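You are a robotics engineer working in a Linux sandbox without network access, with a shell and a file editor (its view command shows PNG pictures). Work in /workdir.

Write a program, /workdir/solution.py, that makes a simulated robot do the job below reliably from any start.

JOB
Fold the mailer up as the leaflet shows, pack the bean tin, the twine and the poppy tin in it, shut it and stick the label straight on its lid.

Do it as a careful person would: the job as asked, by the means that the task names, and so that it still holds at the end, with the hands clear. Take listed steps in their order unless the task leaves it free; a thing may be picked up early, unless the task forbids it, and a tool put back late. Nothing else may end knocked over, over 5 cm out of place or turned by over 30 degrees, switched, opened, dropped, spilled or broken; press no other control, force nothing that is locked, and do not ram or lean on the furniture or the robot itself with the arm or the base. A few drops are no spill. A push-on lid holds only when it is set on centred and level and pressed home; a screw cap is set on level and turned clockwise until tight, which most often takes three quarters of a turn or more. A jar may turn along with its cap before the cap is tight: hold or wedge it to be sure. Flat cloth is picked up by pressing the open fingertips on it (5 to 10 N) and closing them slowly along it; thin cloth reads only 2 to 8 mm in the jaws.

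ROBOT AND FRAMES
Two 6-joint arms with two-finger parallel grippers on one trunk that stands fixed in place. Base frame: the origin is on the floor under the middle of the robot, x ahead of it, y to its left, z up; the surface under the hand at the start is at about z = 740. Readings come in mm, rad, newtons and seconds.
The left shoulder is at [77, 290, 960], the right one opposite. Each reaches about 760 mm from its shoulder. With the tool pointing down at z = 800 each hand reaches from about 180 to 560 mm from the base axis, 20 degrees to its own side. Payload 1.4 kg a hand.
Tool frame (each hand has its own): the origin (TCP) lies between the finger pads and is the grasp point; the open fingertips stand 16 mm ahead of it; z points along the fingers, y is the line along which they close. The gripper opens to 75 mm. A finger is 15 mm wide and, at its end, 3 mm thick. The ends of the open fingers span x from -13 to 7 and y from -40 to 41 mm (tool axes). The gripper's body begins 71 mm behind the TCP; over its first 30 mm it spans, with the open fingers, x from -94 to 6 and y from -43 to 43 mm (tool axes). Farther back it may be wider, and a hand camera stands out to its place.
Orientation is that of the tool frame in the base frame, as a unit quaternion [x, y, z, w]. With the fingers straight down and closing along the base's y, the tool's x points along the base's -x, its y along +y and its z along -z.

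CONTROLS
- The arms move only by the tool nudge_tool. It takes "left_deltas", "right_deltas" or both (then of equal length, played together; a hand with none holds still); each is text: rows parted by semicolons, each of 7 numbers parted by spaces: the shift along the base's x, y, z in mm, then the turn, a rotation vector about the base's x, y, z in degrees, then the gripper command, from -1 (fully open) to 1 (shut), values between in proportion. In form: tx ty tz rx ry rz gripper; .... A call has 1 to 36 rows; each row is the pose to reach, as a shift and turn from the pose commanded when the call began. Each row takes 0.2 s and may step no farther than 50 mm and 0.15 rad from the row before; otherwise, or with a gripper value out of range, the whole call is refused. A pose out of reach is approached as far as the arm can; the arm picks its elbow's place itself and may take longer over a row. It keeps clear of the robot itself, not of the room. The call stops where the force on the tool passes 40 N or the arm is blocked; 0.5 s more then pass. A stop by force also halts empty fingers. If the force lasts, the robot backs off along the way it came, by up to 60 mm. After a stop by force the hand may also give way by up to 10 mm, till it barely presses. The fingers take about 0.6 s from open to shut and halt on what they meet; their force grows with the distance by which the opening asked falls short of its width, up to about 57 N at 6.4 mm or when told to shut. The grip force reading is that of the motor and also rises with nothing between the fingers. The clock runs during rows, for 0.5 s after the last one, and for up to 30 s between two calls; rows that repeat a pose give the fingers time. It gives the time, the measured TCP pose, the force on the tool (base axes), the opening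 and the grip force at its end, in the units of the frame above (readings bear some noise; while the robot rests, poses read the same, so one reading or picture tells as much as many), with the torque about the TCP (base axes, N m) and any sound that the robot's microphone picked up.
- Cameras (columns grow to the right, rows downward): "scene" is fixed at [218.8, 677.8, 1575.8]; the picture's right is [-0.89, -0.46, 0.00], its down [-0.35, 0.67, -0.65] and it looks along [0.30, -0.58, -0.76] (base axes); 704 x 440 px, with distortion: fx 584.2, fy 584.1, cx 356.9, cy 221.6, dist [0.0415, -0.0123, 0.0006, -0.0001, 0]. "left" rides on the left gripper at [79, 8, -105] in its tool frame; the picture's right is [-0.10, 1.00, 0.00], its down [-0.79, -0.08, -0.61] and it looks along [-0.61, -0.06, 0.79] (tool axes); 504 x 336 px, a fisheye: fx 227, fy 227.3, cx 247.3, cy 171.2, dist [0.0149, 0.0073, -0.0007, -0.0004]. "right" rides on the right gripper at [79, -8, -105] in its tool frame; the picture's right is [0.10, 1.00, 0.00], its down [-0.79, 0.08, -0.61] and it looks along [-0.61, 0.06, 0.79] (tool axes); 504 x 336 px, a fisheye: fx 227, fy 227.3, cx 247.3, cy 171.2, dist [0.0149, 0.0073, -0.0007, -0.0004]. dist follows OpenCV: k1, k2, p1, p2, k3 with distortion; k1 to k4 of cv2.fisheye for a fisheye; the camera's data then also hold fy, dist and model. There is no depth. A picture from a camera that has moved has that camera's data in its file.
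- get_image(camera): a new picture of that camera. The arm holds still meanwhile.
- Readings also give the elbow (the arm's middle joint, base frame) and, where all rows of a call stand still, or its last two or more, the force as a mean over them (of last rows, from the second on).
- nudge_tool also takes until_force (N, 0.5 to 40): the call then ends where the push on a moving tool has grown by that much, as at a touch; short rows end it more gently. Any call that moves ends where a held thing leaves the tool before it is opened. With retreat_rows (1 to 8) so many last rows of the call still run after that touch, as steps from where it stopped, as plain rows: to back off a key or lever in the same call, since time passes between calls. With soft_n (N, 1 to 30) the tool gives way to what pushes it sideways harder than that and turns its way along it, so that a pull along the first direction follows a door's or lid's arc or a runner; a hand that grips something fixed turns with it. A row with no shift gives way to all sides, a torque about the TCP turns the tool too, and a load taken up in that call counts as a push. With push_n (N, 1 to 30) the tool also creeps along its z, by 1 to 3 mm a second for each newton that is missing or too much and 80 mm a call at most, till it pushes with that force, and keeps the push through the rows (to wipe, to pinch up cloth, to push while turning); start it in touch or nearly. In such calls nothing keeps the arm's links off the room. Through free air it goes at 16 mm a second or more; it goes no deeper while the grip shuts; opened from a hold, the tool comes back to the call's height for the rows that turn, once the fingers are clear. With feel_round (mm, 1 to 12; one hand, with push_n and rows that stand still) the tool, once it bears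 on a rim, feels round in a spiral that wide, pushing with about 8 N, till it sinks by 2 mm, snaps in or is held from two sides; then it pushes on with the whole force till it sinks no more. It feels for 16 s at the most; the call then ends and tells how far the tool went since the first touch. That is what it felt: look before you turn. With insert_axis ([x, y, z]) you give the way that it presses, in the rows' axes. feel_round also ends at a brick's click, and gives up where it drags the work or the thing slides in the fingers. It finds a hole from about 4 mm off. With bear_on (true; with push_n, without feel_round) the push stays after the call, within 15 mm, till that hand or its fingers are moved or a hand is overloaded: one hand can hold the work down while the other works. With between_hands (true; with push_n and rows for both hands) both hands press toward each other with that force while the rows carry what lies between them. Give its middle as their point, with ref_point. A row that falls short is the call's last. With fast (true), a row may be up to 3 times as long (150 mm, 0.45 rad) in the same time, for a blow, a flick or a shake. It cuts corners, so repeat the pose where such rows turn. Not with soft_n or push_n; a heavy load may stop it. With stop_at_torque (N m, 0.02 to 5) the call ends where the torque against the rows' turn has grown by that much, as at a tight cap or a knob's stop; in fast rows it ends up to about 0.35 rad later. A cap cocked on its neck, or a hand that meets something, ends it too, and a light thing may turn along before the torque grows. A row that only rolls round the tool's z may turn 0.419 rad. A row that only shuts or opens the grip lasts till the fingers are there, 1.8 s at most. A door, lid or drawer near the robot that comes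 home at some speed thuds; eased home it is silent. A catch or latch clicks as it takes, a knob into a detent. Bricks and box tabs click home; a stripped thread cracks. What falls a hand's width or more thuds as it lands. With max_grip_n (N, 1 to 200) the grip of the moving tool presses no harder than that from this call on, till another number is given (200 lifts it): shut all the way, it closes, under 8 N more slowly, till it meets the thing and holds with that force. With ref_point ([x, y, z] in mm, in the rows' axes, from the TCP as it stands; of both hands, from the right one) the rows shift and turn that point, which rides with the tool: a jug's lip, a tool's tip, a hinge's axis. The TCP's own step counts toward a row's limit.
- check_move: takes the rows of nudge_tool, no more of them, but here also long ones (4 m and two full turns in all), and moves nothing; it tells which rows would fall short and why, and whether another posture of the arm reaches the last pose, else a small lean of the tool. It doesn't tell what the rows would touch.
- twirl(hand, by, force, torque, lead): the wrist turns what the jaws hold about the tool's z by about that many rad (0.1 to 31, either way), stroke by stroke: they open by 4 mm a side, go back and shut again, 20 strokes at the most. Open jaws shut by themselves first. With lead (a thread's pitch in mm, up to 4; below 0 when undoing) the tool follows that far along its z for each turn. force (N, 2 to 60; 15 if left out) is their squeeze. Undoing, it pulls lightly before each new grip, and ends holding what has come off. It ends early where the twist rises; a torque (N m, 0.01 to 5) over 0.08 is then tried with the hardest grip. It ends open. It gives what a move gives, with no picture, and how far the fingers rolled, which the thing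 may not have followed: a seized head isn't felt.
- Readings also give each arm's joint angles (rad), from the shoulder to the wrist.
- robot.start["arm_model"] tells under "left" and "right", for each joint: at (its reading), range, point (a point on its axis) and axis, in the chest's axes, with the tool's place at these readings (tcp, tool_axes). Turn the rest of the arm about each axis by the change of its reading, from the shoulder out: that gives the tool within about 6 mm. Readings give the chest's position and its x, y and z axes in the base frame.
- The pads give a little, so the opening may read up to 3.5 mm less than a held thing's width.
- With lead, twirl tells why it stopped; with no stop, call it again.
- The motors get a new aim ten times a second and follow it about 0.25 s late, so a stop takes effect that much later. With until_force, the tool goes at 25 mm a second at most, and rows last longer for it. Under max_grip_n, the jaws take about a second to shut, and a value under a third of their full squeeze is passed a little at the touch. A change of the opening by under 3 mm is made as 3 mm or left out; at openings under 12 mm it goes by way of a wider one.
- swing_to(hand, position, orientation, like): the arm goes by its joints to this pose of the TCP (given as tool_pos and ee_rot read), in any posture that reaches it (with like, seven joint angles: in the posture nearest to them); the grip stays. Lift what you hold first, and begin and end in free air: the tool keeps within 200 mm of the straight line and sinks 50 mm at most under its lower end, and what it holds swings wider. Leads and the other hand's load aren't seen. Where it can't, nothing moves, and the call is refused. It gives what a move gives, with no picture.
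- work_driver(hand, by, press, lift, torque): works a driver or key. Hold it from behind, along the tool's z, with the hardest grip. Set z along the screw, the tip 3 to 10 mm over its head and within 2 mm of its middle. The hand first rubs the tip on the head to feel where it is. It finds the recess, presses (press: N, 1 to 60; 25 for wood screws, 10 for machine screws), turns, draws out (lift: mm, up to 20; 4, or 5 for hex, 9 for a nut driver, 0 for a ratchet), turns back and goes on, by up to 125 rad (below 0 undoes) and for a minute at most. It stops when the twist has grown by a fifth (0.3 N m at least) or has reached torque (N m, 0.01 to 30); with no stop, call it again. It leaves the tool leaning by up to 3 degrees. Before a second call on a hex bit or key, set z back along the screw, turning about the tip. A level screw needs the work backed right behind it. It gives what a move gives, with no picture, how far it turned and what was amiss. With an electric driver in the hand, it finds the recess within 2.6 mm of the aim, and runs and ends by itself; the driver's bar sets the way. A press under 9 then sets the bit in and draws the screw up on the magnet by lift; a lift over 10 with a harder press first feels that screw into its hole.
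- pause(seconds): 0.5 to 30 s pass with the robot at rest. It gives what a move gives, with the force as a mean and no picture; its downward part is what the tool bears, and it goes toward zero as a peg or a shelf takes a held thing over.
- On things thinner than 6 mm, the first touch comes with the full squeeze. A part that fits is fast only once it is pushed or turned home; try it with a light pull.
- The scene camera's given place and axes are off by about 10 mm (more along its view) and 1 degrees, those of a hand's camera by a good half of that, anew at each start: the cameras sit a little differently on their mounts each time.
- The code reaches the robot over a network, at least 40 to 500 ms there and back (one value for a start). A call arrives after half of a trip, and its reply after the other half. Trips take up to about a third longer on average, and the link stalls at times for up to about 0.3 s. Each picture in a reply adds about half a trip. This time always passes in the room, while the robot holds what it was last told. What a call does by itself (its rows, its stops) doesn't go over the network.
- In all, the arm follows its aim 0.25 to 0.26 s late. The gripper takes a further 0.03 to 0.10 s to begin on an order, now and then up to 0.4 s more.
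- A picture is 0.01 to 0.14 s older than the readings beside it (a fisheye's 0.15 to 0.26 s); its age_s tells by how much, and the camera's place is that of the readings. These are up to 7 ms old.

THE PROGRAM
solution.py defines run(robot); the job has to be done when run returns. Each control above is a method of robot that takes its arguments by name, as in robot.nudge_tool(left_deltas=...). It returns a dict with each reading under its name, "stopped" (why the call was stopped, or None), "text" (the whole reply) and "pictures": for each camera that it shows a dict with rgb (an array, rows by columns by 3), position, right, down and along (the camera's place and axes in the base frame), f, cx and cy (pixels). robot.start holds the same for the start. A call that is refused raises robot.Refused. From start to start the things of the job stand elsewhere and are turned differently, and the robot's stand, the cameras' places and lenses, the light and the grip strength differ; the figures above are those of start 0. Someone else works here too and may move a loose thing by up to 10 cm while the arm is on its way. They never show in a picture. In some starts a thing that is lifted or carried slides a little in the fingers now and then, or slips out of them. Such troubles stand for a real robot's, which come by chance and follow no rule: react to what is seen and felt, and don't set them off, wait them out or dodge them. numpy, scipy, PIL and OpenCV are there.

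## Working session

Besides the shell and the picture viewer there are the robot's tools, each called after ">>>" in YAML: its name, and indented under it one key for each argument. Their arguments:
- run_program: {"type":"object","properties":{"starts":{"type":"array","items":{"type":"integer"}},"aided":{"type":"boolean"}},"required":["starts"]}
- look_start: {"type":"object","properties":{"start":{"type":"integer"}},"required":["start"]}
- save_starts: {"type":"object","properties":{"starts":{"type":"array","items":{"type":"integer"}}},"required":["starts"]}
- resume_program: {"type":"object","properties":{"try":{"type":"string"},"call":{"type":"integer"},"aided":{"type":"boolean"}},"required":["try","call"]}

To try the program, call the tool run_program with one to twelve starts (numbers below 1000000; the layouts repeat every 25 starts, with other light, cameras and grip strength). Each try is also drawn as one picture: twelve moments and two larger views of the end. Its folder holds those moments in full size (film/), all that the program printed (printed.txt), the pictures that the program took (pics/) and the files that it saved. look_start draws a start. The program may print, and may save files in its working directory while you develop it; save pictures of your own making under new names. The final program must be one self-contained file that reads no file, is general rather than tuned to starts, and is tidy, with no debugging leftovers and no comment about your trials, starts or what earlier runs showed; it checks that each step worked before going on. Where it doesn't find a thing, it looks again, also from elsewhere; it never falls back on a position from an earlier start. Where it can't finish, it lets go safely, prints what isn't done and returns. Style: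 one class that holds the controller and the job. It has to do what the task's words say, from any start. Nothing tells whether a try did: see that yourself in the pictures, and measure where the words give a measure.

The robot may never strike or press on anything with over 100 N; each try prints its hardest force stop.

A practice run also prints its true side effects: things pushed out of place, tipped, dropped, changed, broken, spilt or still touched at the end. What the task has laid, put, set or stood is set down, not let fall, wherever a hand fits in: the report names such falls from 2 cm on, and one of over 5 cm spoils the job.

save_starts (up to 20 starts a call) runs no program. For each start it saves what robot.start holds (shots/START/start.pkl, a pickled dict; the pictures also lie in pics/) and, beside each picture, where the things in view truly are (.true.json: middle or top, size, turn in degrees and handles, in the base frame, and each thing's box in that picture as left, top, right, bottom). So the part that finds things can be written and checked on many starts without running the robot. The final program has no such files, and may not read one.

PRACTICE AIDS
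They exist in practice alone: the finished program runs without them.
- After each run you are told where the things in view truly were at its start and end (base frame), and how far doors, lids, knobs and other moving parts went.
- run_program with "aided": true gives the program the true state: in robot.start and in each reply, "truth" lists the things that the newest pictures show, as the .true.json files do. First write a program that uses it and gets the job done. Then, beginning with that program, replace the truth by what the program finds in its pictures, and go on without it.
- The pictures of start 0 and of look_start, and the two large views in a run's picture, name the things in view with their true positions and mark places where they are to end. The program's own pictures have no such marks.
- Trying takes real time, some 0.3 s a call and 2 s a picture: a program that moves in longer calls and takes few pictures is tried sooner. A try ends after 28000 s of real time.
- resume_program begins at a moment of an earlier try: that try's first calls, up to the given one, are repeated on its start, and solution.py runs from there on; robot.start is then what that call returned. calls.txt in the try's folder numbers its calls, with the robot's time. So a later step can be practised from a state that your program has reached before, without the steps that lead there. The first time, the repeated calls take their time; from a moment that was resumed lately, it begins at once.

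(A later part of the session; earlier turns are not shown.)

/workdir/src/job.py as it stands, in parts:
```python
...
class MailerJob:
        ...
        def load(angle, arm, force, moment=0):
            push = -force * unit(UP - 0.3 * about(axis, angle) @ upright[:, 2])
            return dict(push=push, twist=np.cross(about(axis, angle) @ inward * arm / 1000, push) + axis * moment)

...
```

View /tmp/a.png

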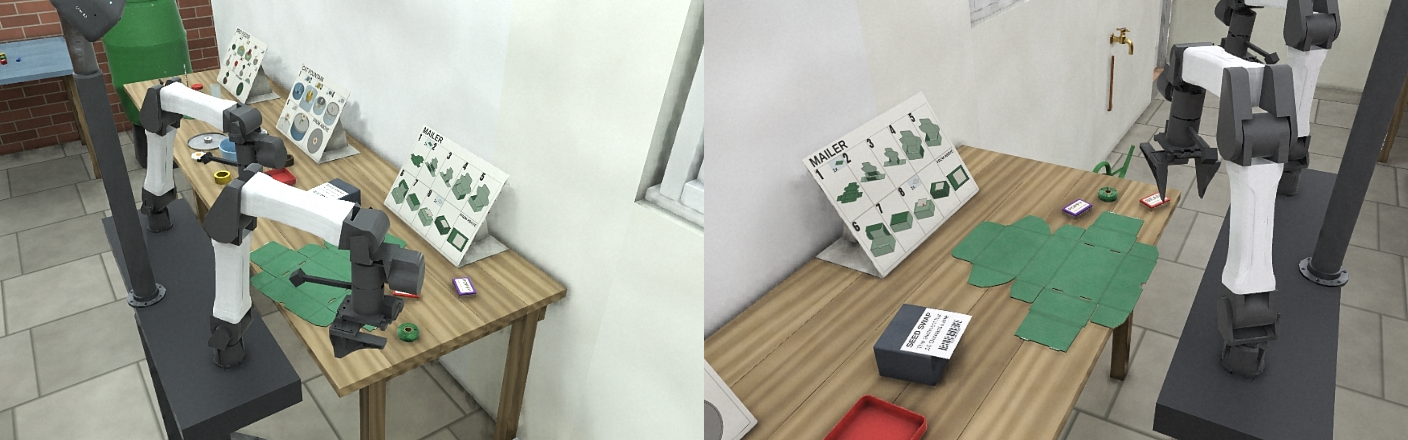

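>>> save_starts:
  starts: [25,26,29,34,50,51,52,53,54,55,56,57,58,59,60,61,75,76,77,78]

```text
shots/25: start.pkl, pics/000_scene.true.json, pics/000_right.true.json, pics/000_left.true.json
shots/26: start.pkl, pics/000_scene.true.json, pics/000_right.true.json, pics/000_left.true.json
shots/29: start.pkl, pics/000_scene.true.json, pics/000_right.true.json, pics/000_left.true.json
shots/34: start.pkl, pics/000_scene.true.json, pics/000_right.true.json, pics/000_left.true.json
shots/50: start.pkl, pics/000_scene.true.json, pics/000_right.true.json, pics/000_left.true.json
shots/51: start.pkl, pics/000_scene.true.json, pics/000_right.true.json, pics/000_left.true.json
shots/52: start.pkl, pics/000_scene.true.json, pics/000_right.true.json, pics/000_left.true.json
shots/53: start.pkl, pics/000_scene.true.json, pics/000_right.true.json, pics/000_left.true.json
shots/54: start.pkl, pics/000_scene.true.json, pics/000_right.true.json, pics/000_left.true.json
shots/55: start.pkl, pics/000_scene.true.json, pics/000_right.true.json, pics/000_left.true.json
shots/56: start.pkl, pics/000_scene.true.json, pics/000_right.true.json, pics/000_left.true.json
shots/57: start.pkl, pics/000_scene.true.json, pics/000_right.true.json, pics/000_left.true.json
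shots/58: start.pkl, pics/000_scene.true.json, pics/000_right.true.json, pics/000_left.true.json
shots/59: start.pkl, pics/000_scene.true.json, pics/000_right.true.json, pics/000_left.true.json
shots/60: start.pkl, pics/000_scene.true.json, pics/000_right.true.json, pics/000_left.true.json
shots/61: start.pkl, pics/000_scene.true.json, pics/000_right.true.json, pics/000_left.true.json
shots/75: start.pkl, pics/000_scene.true.json, pics/000_right.true.json, pics/000_left.true.json
shots/76: start.pkl, pics/000_scene.true.json, pics/000_right.true.json, pics/000_left.true.json
shots/77: start.pkl, pics/000_scene.true.json, pics/000_right.true.json, pics/000_left.true.json
shots/78: start.pkl, pics/000_scene.true.json, pics/000_right.true.json, pics/000_left.true.json
```

>>> save_starts:
  starts: [79,80,81,82,83,84,85,86,1000,1001,1002,1003,1004,1005,1006,1007,1008,1009,1010,1011]

```text
shots/79: start.pkl, pics/000_scene.true.json, pics/000_right.true.json, pics/000_left.true.json
shots/80: start.pkl, pics/000_scene.true.json, pics/000_right.true.json, pics/000_left.true.json
shots/81: start.pkl, pics/000_scene.true.json, pics/000_right.true.json, pics/000_left.true.json
shots/82: start.pkl, pics/000_scene.true.json, pics/000_right.true.json, pics/000_left.true.json
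shots/83: start.pkl, pics/000_scene.true.json, pics/000_right.true.json, pics/000_left.true.json
shots/84: start.pkl, pics/000_scene.true.json, pics/000_right.true.json, pics/000_left.true.json
shots/85: start.pkl, pics/000_scene.true.json, pics/000_right.true.json, pics/000_left.true.json
shots/86: start.pkl, pics/000_scene.true.json, pics/000_right.true.json, pics/000_left.true.json
shots/1000: start.pkl, pics/000_scene.true.json, pics/000_right.true.json, pics/000_left.true.json
shots/1001: start.pkl, pics/000_scene.true.json, pics/000_right.true.json, pics/000_left.true.json
shots/1002: start.pkl, pics/000_scene.true.json, pics/000_right.true.json, pics/000_left.true.json
shots/1003: start.pkl, pics/000_scene.true.json, pics/000_right.true.json, pics/000_left.true.json
shots/1004: start.pkl, pics/000_scene.true.json, pics/000_right.true.json, pics/000_left.true.json
shots/1005: start.pkl, pics/000_scene.true.json, pics/000_right.true.json, pics/000_left.true.json
shots/1006: start.pkl, pics/000_scene.true.json, pics/000_right.true.json, pics/000_left.true.json
shots/1007: start.pkl, pics/000_scene.true.json, pics/000_right.true.json, pics/000_left.true.json
shots/1008: start.pkl, pics/000_scene.true.json, pics/000_right.true.json, pics/000_left.true.json
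shots/1009: start.pkl, pics/000_scene.true.json, pics/000_right.true.json, pics/000_left.true.json
shots/1010: start.pkl, pics/000_scene.true.json, pics/000_right.true.json, pics/000_left.true.json
shots/1011: start.pkl, pics/000_scene.true.json, pics/000_right.true.json, pics/000_left.true.json
```

```bash
cd /workdir; python3 - <<'E'
import json,glob,cv2,numpy as np
L=[]
for d in glob.glob('shots/*')+glob.glob('runs/096_*'):
    n=int(d.split('/')[-1].split('start')[-1]); j=json.load(open(d+'/pics/000_scene.json')); L.append((n,np.round(j['position']),np.round(j['along'],2),round(j['f']),d))
L.sort(key=lambda a:(a[1][1]))
print('; '.join('%d %s %d'%(n,str(p.astype(int)).replace(' ',',').replace(',,',',').replace(',,',','),f) for n,p,a,f,d in L))
sel=[L[i] for i in np.linspace(0,len(L)-1,20).astype(int)]
ims=[]
for n,p,a,f,d in sel:
    im=cv2.resize(cv2.imread(d+'/pics/000_scene.png'),(440,275),interpolation=cv2.INTER_AREA); cv2.putText(im,'%d %s'%(n,p.astype(int)),(5,16),0,0.55,(0,0,255),2); ims.append(im)
cv2.imwrite('/tmp/a.png',np.vstack([np.hstack(ims[i:i+4]) for i in range(0,20,4)]))
E
```

```text
57 [,-127,-1750,2084] 584; 31 [,-145,-1220,1759] 584; 29 [,3,-1008,1562] 584; 1002 [,78,-888,1714] 568; 59 [,197,-842,1367] 430; 84 [,148,-790,1430] 513; 1003 [,191,-638,1692] 462; 78 [,168,-613,1704] 338; 1008 [,134,-604,1448] 531; 82 [,170,-431,1693] 361; 34 [,265,506,1690] 423; 80 [,199,519,1692] 473; 26 [,328,535,1630] 414; 1007 [,326,556,1671] 449; 27 [,222,576,1618] 419; 6 [,334,594,1633] 506; 79 [,315,600,1700] 498; 5 [,98,608,1585] 483; 52 [,183,611,1571] 433; 1009 [,236,641,1569] 440; 9 [,125,656,1516] 465; 2 [,201,662,1528] 468; 85 [,163,668,1533] 584; 1006 [,190,672,1375] 514; 53 [,-27,675,1431] 584; 0 [,219,678,1576] 584; 11 [,197,690,1585] 487; 28 [,-36,693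,1378] 584; 25 [,222,694,1562] 584; 81 [,340,703,1396] 516; 76 [,284,705,1401] 470; 56 [,270,706,1368] 541; 1005 [,165,706,1490] 549; 30 [,145,710,1496] 557; 1 [,173,714,1368] 556; 55 [,217,718,1519] 488; 1010 [,215,749,1521] 570; 3 [,93,752,1400] 558; 8 [,244,752,1407] 477; 77 [,140,764,1390] 584; 83 [,303,775,1424] 479; 32 [,263,776,1418] 519; 10 [,380,796,1513] 488; 58 [,205,797,1365] 584; 1011 [,87,806,1394] 584; 54 [,280,837,1451] 566; 7 [,178,865,1823] 584; 36 [,245,868,1356] 560; 51 [,37,884,1670] 584; 1000 [,90,886,1831] 584; 75 [,198,893,1856] 584; 86 [-165,926,1688] 584; 60 [,-32,939,2284] 584; 61 [,68,960,1779] 584; 4 [,166,965,1820] 584; 1004 [-197,998,2196] 584; 35 [,63,1039,1575] 584; 50 [,-48,1047,2186] 584; 33 [,169,1050,1577] 584; 1001 [-157,1064,2000] 584
```

View /tmp/a.png

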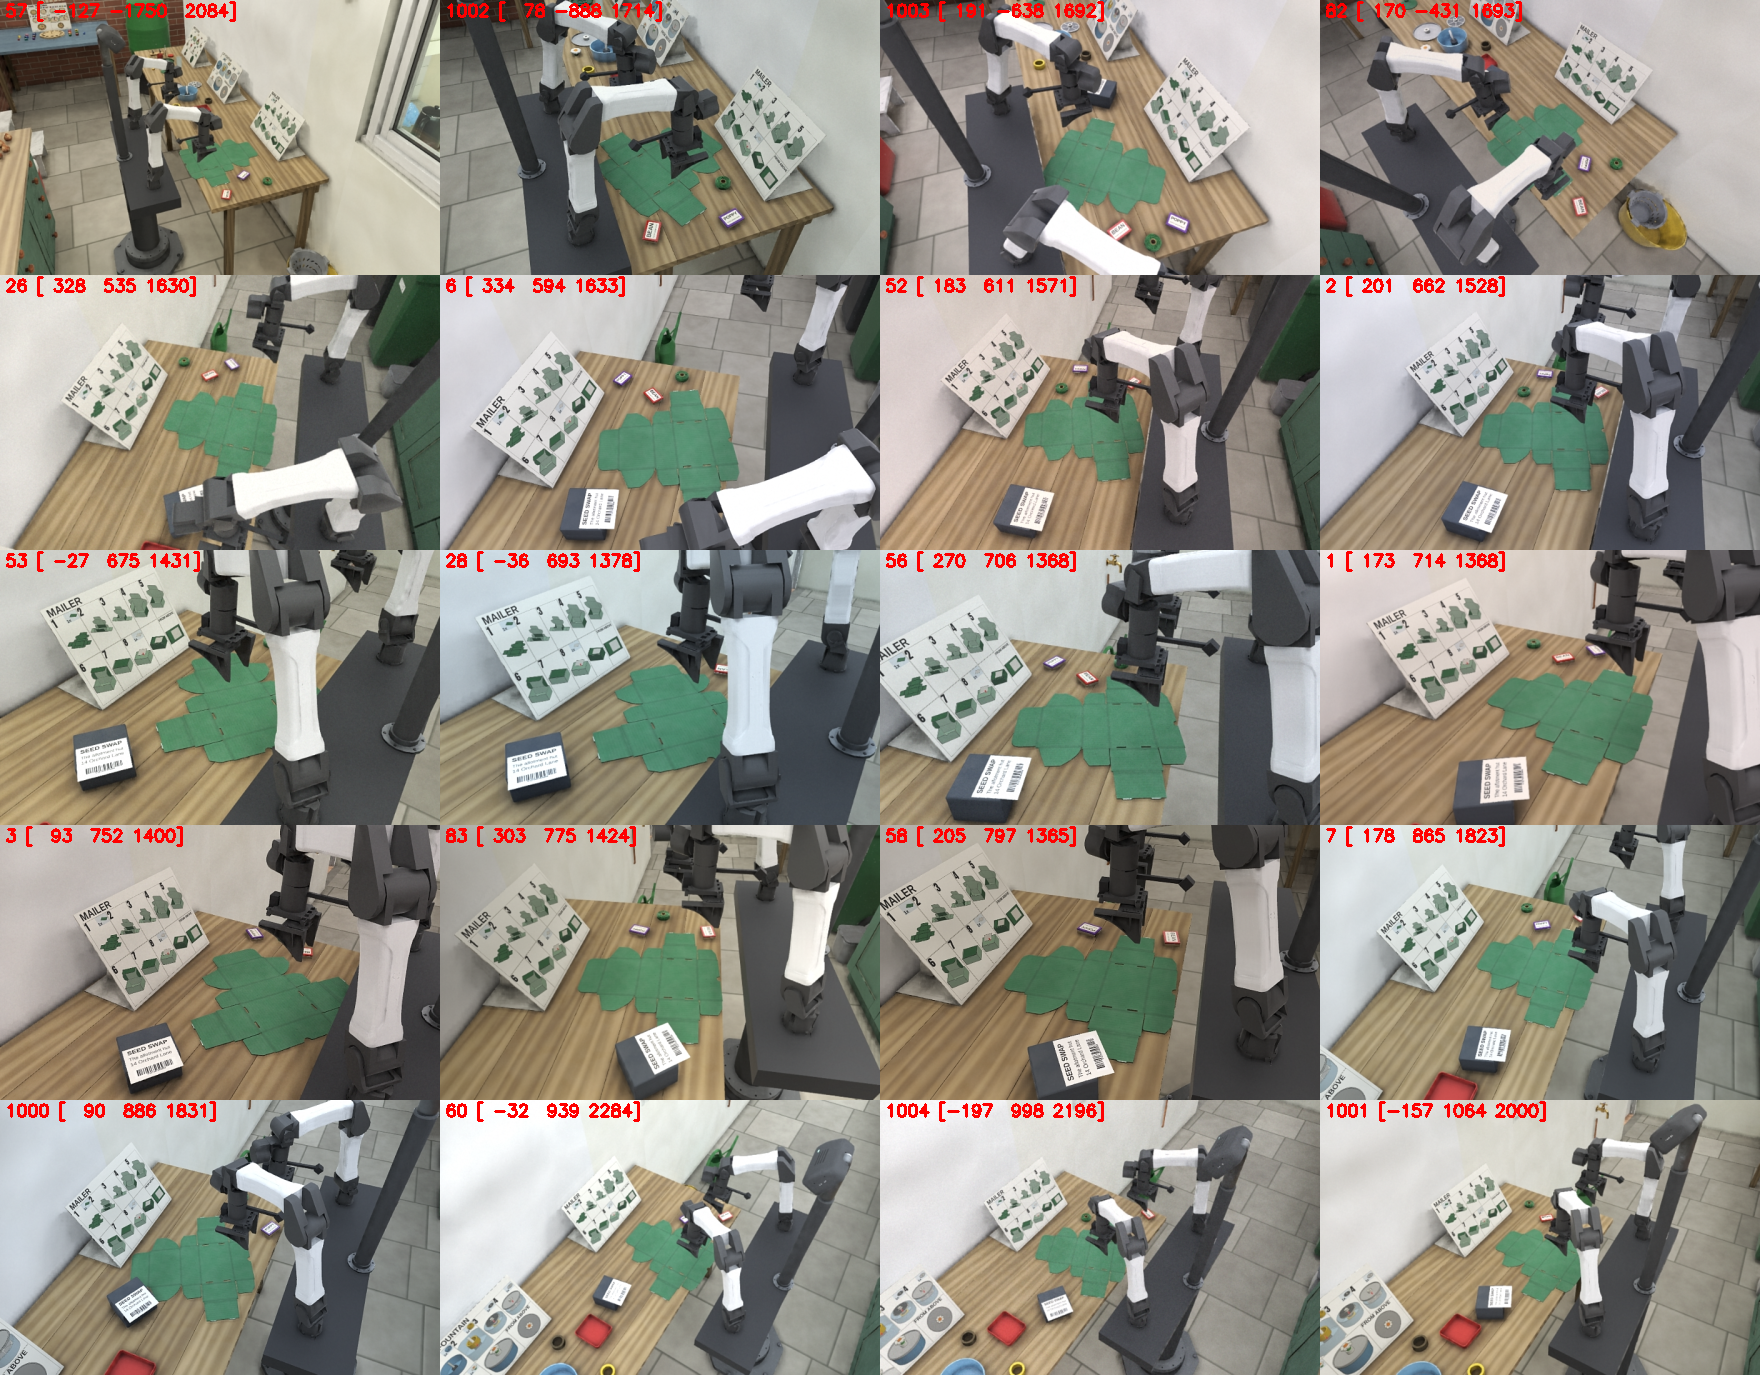

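```bash
cd /workdir/src; sed -n 1,94p p5_goods.py; sed -n 232,321p p2_vision.py; grep -n "table\.\|go_aside\|ASIDE" p*.py | cut -c1-170
```

```text
    # ------------------------------------------------------------ finding the goods and the label

    def spot(self, view, name):
        """The best match for a thing in a picture, or None."""
        mask, sure = colour_of(view, name)
        if name == 'twine':
            card = np.zeros(mask.shape, np.uint8)
            lines = sight_lines(view, np.c_[columns, rows])
            card[rows, columns] = np.isfinite(depths(panel_frames(self.state), view.eye, lines)).any(0)
            mask &= cv2.dilate(card, np.ones((9, 9), np.uint8)) == 0
        fits = []
        for contour in blobs(mask, sure & mask):
            fit = fit_shape(view, contour, GOODS.get(name, LABEL))
            x, y, _ = fit.place
            sides = (150, 580) if name == 'label' else (self.table.right - 60, 330)
            if self.table.near - 30 < x < self.table.far + 70 and sides[0] < y < sides[1] and (x < self.table.far or y < -200):
                fits.append(fit)
        return min(fits, key=lambda fit: fit.miss, default=None)

    def search(self, name, tolerance=14):
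        """Look for a thing with the scene camera, then from above its side of the table; False if it is not found."""
        hand = 'left' if name == 'label' else 'right'
        best = None
        for x, y, roll in ((0, 0, 0), (330, 270, 50), (450, 330, 0), (330, 340, -70)):
            if x:
                self.travel(hand, [x, y * SIDE[hand], 960], yawed(roll * SIDE[hand]) @ leaning((3, 0, 0)), FULL_GAP)
            seen = self.spot(self.see(hand if x else 'scene'), name)
            best = min(filter(None, (best, seen)), key=lambda fit: fit.miss, default=None)
            if best and best.miss < 3.5:
                break
        if best is None or best.miss > tolerance:
            return False
        self.things[name] = best
        return True

    def find(self, name):
        if not self.search(name):
            raise RuntimeError(f'the {name} is not found')

    def footprint(self, name, margin=0):
        thing, shape = self.things[name], GOODS.get(name, FEEDER)
        corners = cv2.convexHull(np.float32(shape[:, :2]))[:, 0]
        corners = corners * (1 + margin / np.abs(corners).max(0))
        return corners @ yawed(thing.yaw)[:2, :2].T + thing.place[:2]

    def distance_map(self, without, outlines=()):
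        """For each place on the table, the distance to the mailer, the other goods and these outlines."""
        taken = drawn([*panel_outlines(self.state), *outlines,
                       *(self.footprint(name) for name in self.things if name != without)])
        return cv2.distanceTransform(1 - taken, cv2.DIST_L2, 5) * MAP_CELL

    # ------------------------------------------------------------ handling the goods

    def grasp(self, name, pitches):
        """Tool axes for taking a thing across its width, or None if it is out of reach or hemmed in."""
        thing = self.things[name]
        others = [np.float32(self.footprint(other)) for other in self.things if other != name]
        others += [np.float32(outline[:, :2]) for outline in panel_outlines(self.state) if outline[:, 2].max() > TABLE + 25]
        for pitch in pitches:
            choices = []
            for yaw in range(-105, 106, 15) if name == 'twine' else (thing.yaw - 180, thing.yaw, thing.yaw + 180):
                turn = yawed(yaw) @ leaning((pitch, 0, 0))
                tip = thing.place + 4 * UP
                margin = min(reach_margin('right', tip - turn[:, 2] * back, turn) for back in (0, 110))
                room = min((-cv2.pointPolygonTest(other, (tip + turn[:, 1] * k)[:2].tolist(), True)
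                            for other in others for k in (-37, 37)), default=99)
                corners = tip + (HAND_CORNERS - TIP) @ turn.T
                if margin > 0.04 and room > 5 and corners[:, 0].min() > TRUNK_FRONT + 10:
                    choices.append((min(margin, 0.4) + min(room, 30) / 100, yaw, turn))
            if choices:
                return max(choices)[2]
        return None

    def drag_pose(self, name):
        """Tool axes with which the shut fingertips reach the top of a thing."""
        return reaching('right', [self.things[name].place + 8 * UP], 90)[1]

    def hover(self, name, pitches):
        """Stand over a thing till the hand's camera confirms its place; gives the grasp, if there is one."""
        for _ in range(5):
            before, grasp = self.things[name], self.grasp(name, pitches)
            turn = self.drag_pose(name) if grasp is None else grasp
            self.travel('right', before.place + 25 * UP - 100 * turn[:, 2], turn, FULL_GAP)
            seen = self.spot(self.see('right'), name)
            if seen is None or seen.miss > 8:
                self.rise('right', 220)
                self.find(name)
                continue
            self.things[name] = seen
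            if np.linalg.norm(seen.place - before.place) < 12 and (name == 'twine' or abs(wrapped(seen.yaw - before.yaw, 180)) < 12):
                return self.grasp(name, pitches)
        raise RuntimeError(f'the {name} does not show clearly')


def green_votes(view):
    """1 where a picture shows card, -1 where it shows the table, near 0 where something else may hide either."""
    return np.where(view.green, 1, np.where(view.wood, -1, -0.25 * (view.bright > 90))) * view.usable


def best_state(views, candidates, costs):
    """The candidate whose silhouette covers the green best, less its cost."""
    scores = -np.array(costs, float)
    frames = [panel_frames(state) for state in candidates]
    corners = np.vstack([np.vstack(panel_outlines(state)) for state in candidates])
    for view in views:
        pixels = project(view, corners)
        low, high = (np.clip(bound, 0, view.bright.shape[::-1]).astype(int) for bound in (pixels.min(0) - 15, pixels.max(0) + 15))
        grid = np.stack(np.meshgrid(*(np.arange(a, b, 4) for a, b in zip(low, high))), -1).reshape(-1, 2)
        votes, lines = green_votes(view)[grid[:, 1], grid[:, 0]], sight_lines(view, grid)
        keep = (votes != 0) & ((votes > 0) | unhidden(view, lines, np.inf))
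        scores += [np.isfinite(depths(frame, view.eye, lines[keep])).any(0) @ votes[keep] for frame in frames]
    return candidates[int(scores.argmax())]


def search_table(view, state, yaws):
    """The state moved to wherever on the table its silhouette matches the green best."""
    votes, best = np.pad(from_above(view, green_votes(view)), 60), (-np.inf, state)
    for yaw in yaws:
        trial = state.copy()
        trial[5] += yaw
        shadow = drawn(onto_level(view, outline - view.eye) for outline in panel_outlines(trial))
        column, row, width, height = cv2.boundingRect(shadow)
        if width > 0:
            match = cv2.matchTemplate(votes, np.float32(shadow[row:row + height, column:column + width]), cv2.TM_CCORR)
            trial[:2] += (np.array(np.unravel_index(match.argmax(), match.shape)) - 60 - [row, column]) * MAP_CELL
            best = max(best, (match.max(), trial), key=lambda pair: pair[0])
    return best[1]


# ---------------------------------------------------------------- the goods and the label

TIN = np.array([(x, y, z) for x in (-35, 35) for y in (-24, 24) for z in (10, 16)], float)      # its coloured lid
REEL = np.array([(*level(angle)[:2] * 27, z) for angle in range(0, 360, 15) for z in (2, 17)])
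GOODS = {'bean tin': TIN, 'twine': REEL, 'poppy tin': TIN}
LABEL_LENGTH, LABEL_WIDTH, FEEDER_HEIGHT = 91., 110., 75.
LABEL = np.array([(x * LABEL_LENGTH / 2, y * LABEL_WIDTH / 2, FEEDER_HEIGHT) for x in (-1, 1) for y in (-1, 1)])
FEEDER = np.array([(x, y, 0.) for x, y in oblong(-46, 96, -60, 60)])       # with the label, about its middle
COMPASS = np.array([level(angle)[:2] for angle in range(0, 360, 8)])


def colour_of(view, name):
    """The pixels that may have the colour of a thing, and those that surely have."""
    red, blue = view.over_red, view.over_blue
    if name == 'bean tin':
        by_poppy_tin = cv2.dilate(np.uint8(colour_of(view, 'poppy tin')[1]), np.ones((15, 15), np.uint8))
        strength = -(red + 0.6 * blue) / 0.13 * (blue > -0.12) * (by_poppy_tin == 0)
    elif name == 'poppy tin':
        strength = -blue / 0.1 * (red < -0.02)
    elif name == 'twine':
        strength = red / 0.18 * (blue > 0.12)
    else:
        strength = 2. * ((np.abs(red) < 0.1) & (np.abs(blue) < 0.1) & (view.bright > 140) | (view.bright > 240))
    strength = strength * (view.bright > 18) * view.usable
    return strength > 1, strength > 1.9


def blobs(mask, sure):
    """The border pixels of each patch in a mask that has sure pixels; small gaps do not part a patch."""
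    mask, square = np.uint8(mask), np.ones((3, 3), np.uint8)
    patches = cv2.connectedComponents(cv2.dilate(mask, square))[1]
    rows, columns = np.nonzero(mask - cv2.erode(mask, square))
    borders = [np.c_[columns, rows][patches[rows, columns] == k] for k in np.flatnonzero(np.bincount(patches[sure]) > 15)]
    return [border.astype(float) for border in borders if len(border) > 35]


def fit_shape(view, contour, shape):
    """Place and yaw of a convex shape on the table that fills a contour, and by how much it misses."""
    height = TABLE + shape[:, 2].max()
    outline = onto_level(view, sight_lines(view, contour), height)
    extents = (outline @ COMPASS.T).max(0)
    place, yaw = np.r_[(outline.min(0) + outline.max(0)) / 2, TABLE], 0
    for span in (90, 8, 1.5):
        trials = []
        for angle in yaw + np.linspace(-span, span, 19):
            corners = onto_level(view, place + shape @ yawed(angle).T - view.eye, height)
            gaps = extents - (corners @ COMPASS.T).max(0)
            shift = 2 * gaps @ COMPASS / len(COMPASS)
            trials.append((np.std(gaps - COMPASS @ shift), angle, gaps.mean(), shift))
        miss, yaw, excess, shift = min(trials, key=lambda trial: trial[0])
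        place[:2] += shift
    return Record(place=place, yaw=wrapped(yaw, 180), miss=np.hypot(miss, excess / 2))


p3_control.py:18:ASIDE = {'left': np.array([235, 50, 985.]), 'right': np.array([240, -500, 985.])}
p3_control.py:201:    def go_aside(self, hand):
p3_control.py:202:        self.travel(hand, ASIDE[hand], yawed(heading(ASIDE[hand] - shoulder(hand))) @ leaning((0, 0, 0)))
p4_see.py:65:        """Find the mailer's place and folds anew, if need be from elsewhere and all over the table."""
p4_see.py:163:            self.go_aside(hand)
p5_goods.py:16:            sides = (150, 580) if name == 'label' else (self.table.right - 60, 330)
p5_goods.py:17:            if self.table.near - 30 < x < self.table.far + 70 and sides[0] < y < sides[1] and (x < self.table.far or y < -200):
p5_goods.py:100:        allowed = ((reach > 250) & (reach < 528) & (y < -60) & (y > self.table.right + 40)
p5_goods.py:101:                   & (x > max(self.table.near + 45, 290)) & (x < self.table.far - 50))
p6_fold.py:9:        self.work_x = min(392, self.table.near + 112) if self.table.near > 235 else min(375, self.table.far - 328)
p6_fold.py:41:            jam = max(0, np.vstack(panel_outlines(state))[:, 0].max() - self.table.far) if flat else 0
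p6_fold.py:42:            if min(start[0], end[0]) > max(280, self.table.near + 25):
p6_fold.py:113:        overhangs = self.waypoint(hand, edge)['tip'][0] < self.table.near - 4
p8_label.py:50:            self.go_aside('left')
p8_label.py:146:            self.go_aside('left')
```

```bash
cd /workdir; ls; wc -l src/*.py
```

```text
dev
pics
runs
shots
solution.py
src
start0
    62 src/dry.py
   131 src/hooks.py
  2121 src/job.py
    20 src/mkprobe.py
     7 src/off.py
   305 src/p1_math.py
   321 src/p2_vision.py
   277 src/p3_control.py
    57 src/p3a_tables.py
   215 src/p4_see.py
   171 src/p5_goods.py
   427 src/p6_fold.py
   141 src/p7_pack.py
   155 src/p8_label.py
    52 src/p9_end.py
    10 src/pr.py
    38 src/redo.py
     2 src/sub.py
     7 src/t1.py
    27 src/x1.py
    17 src/x2.py
     4 src/x3.py
    16 src/x4.py
     8 src/x5.py
    14 src/x6.py
    46 src/x7.py
  4651 total
```

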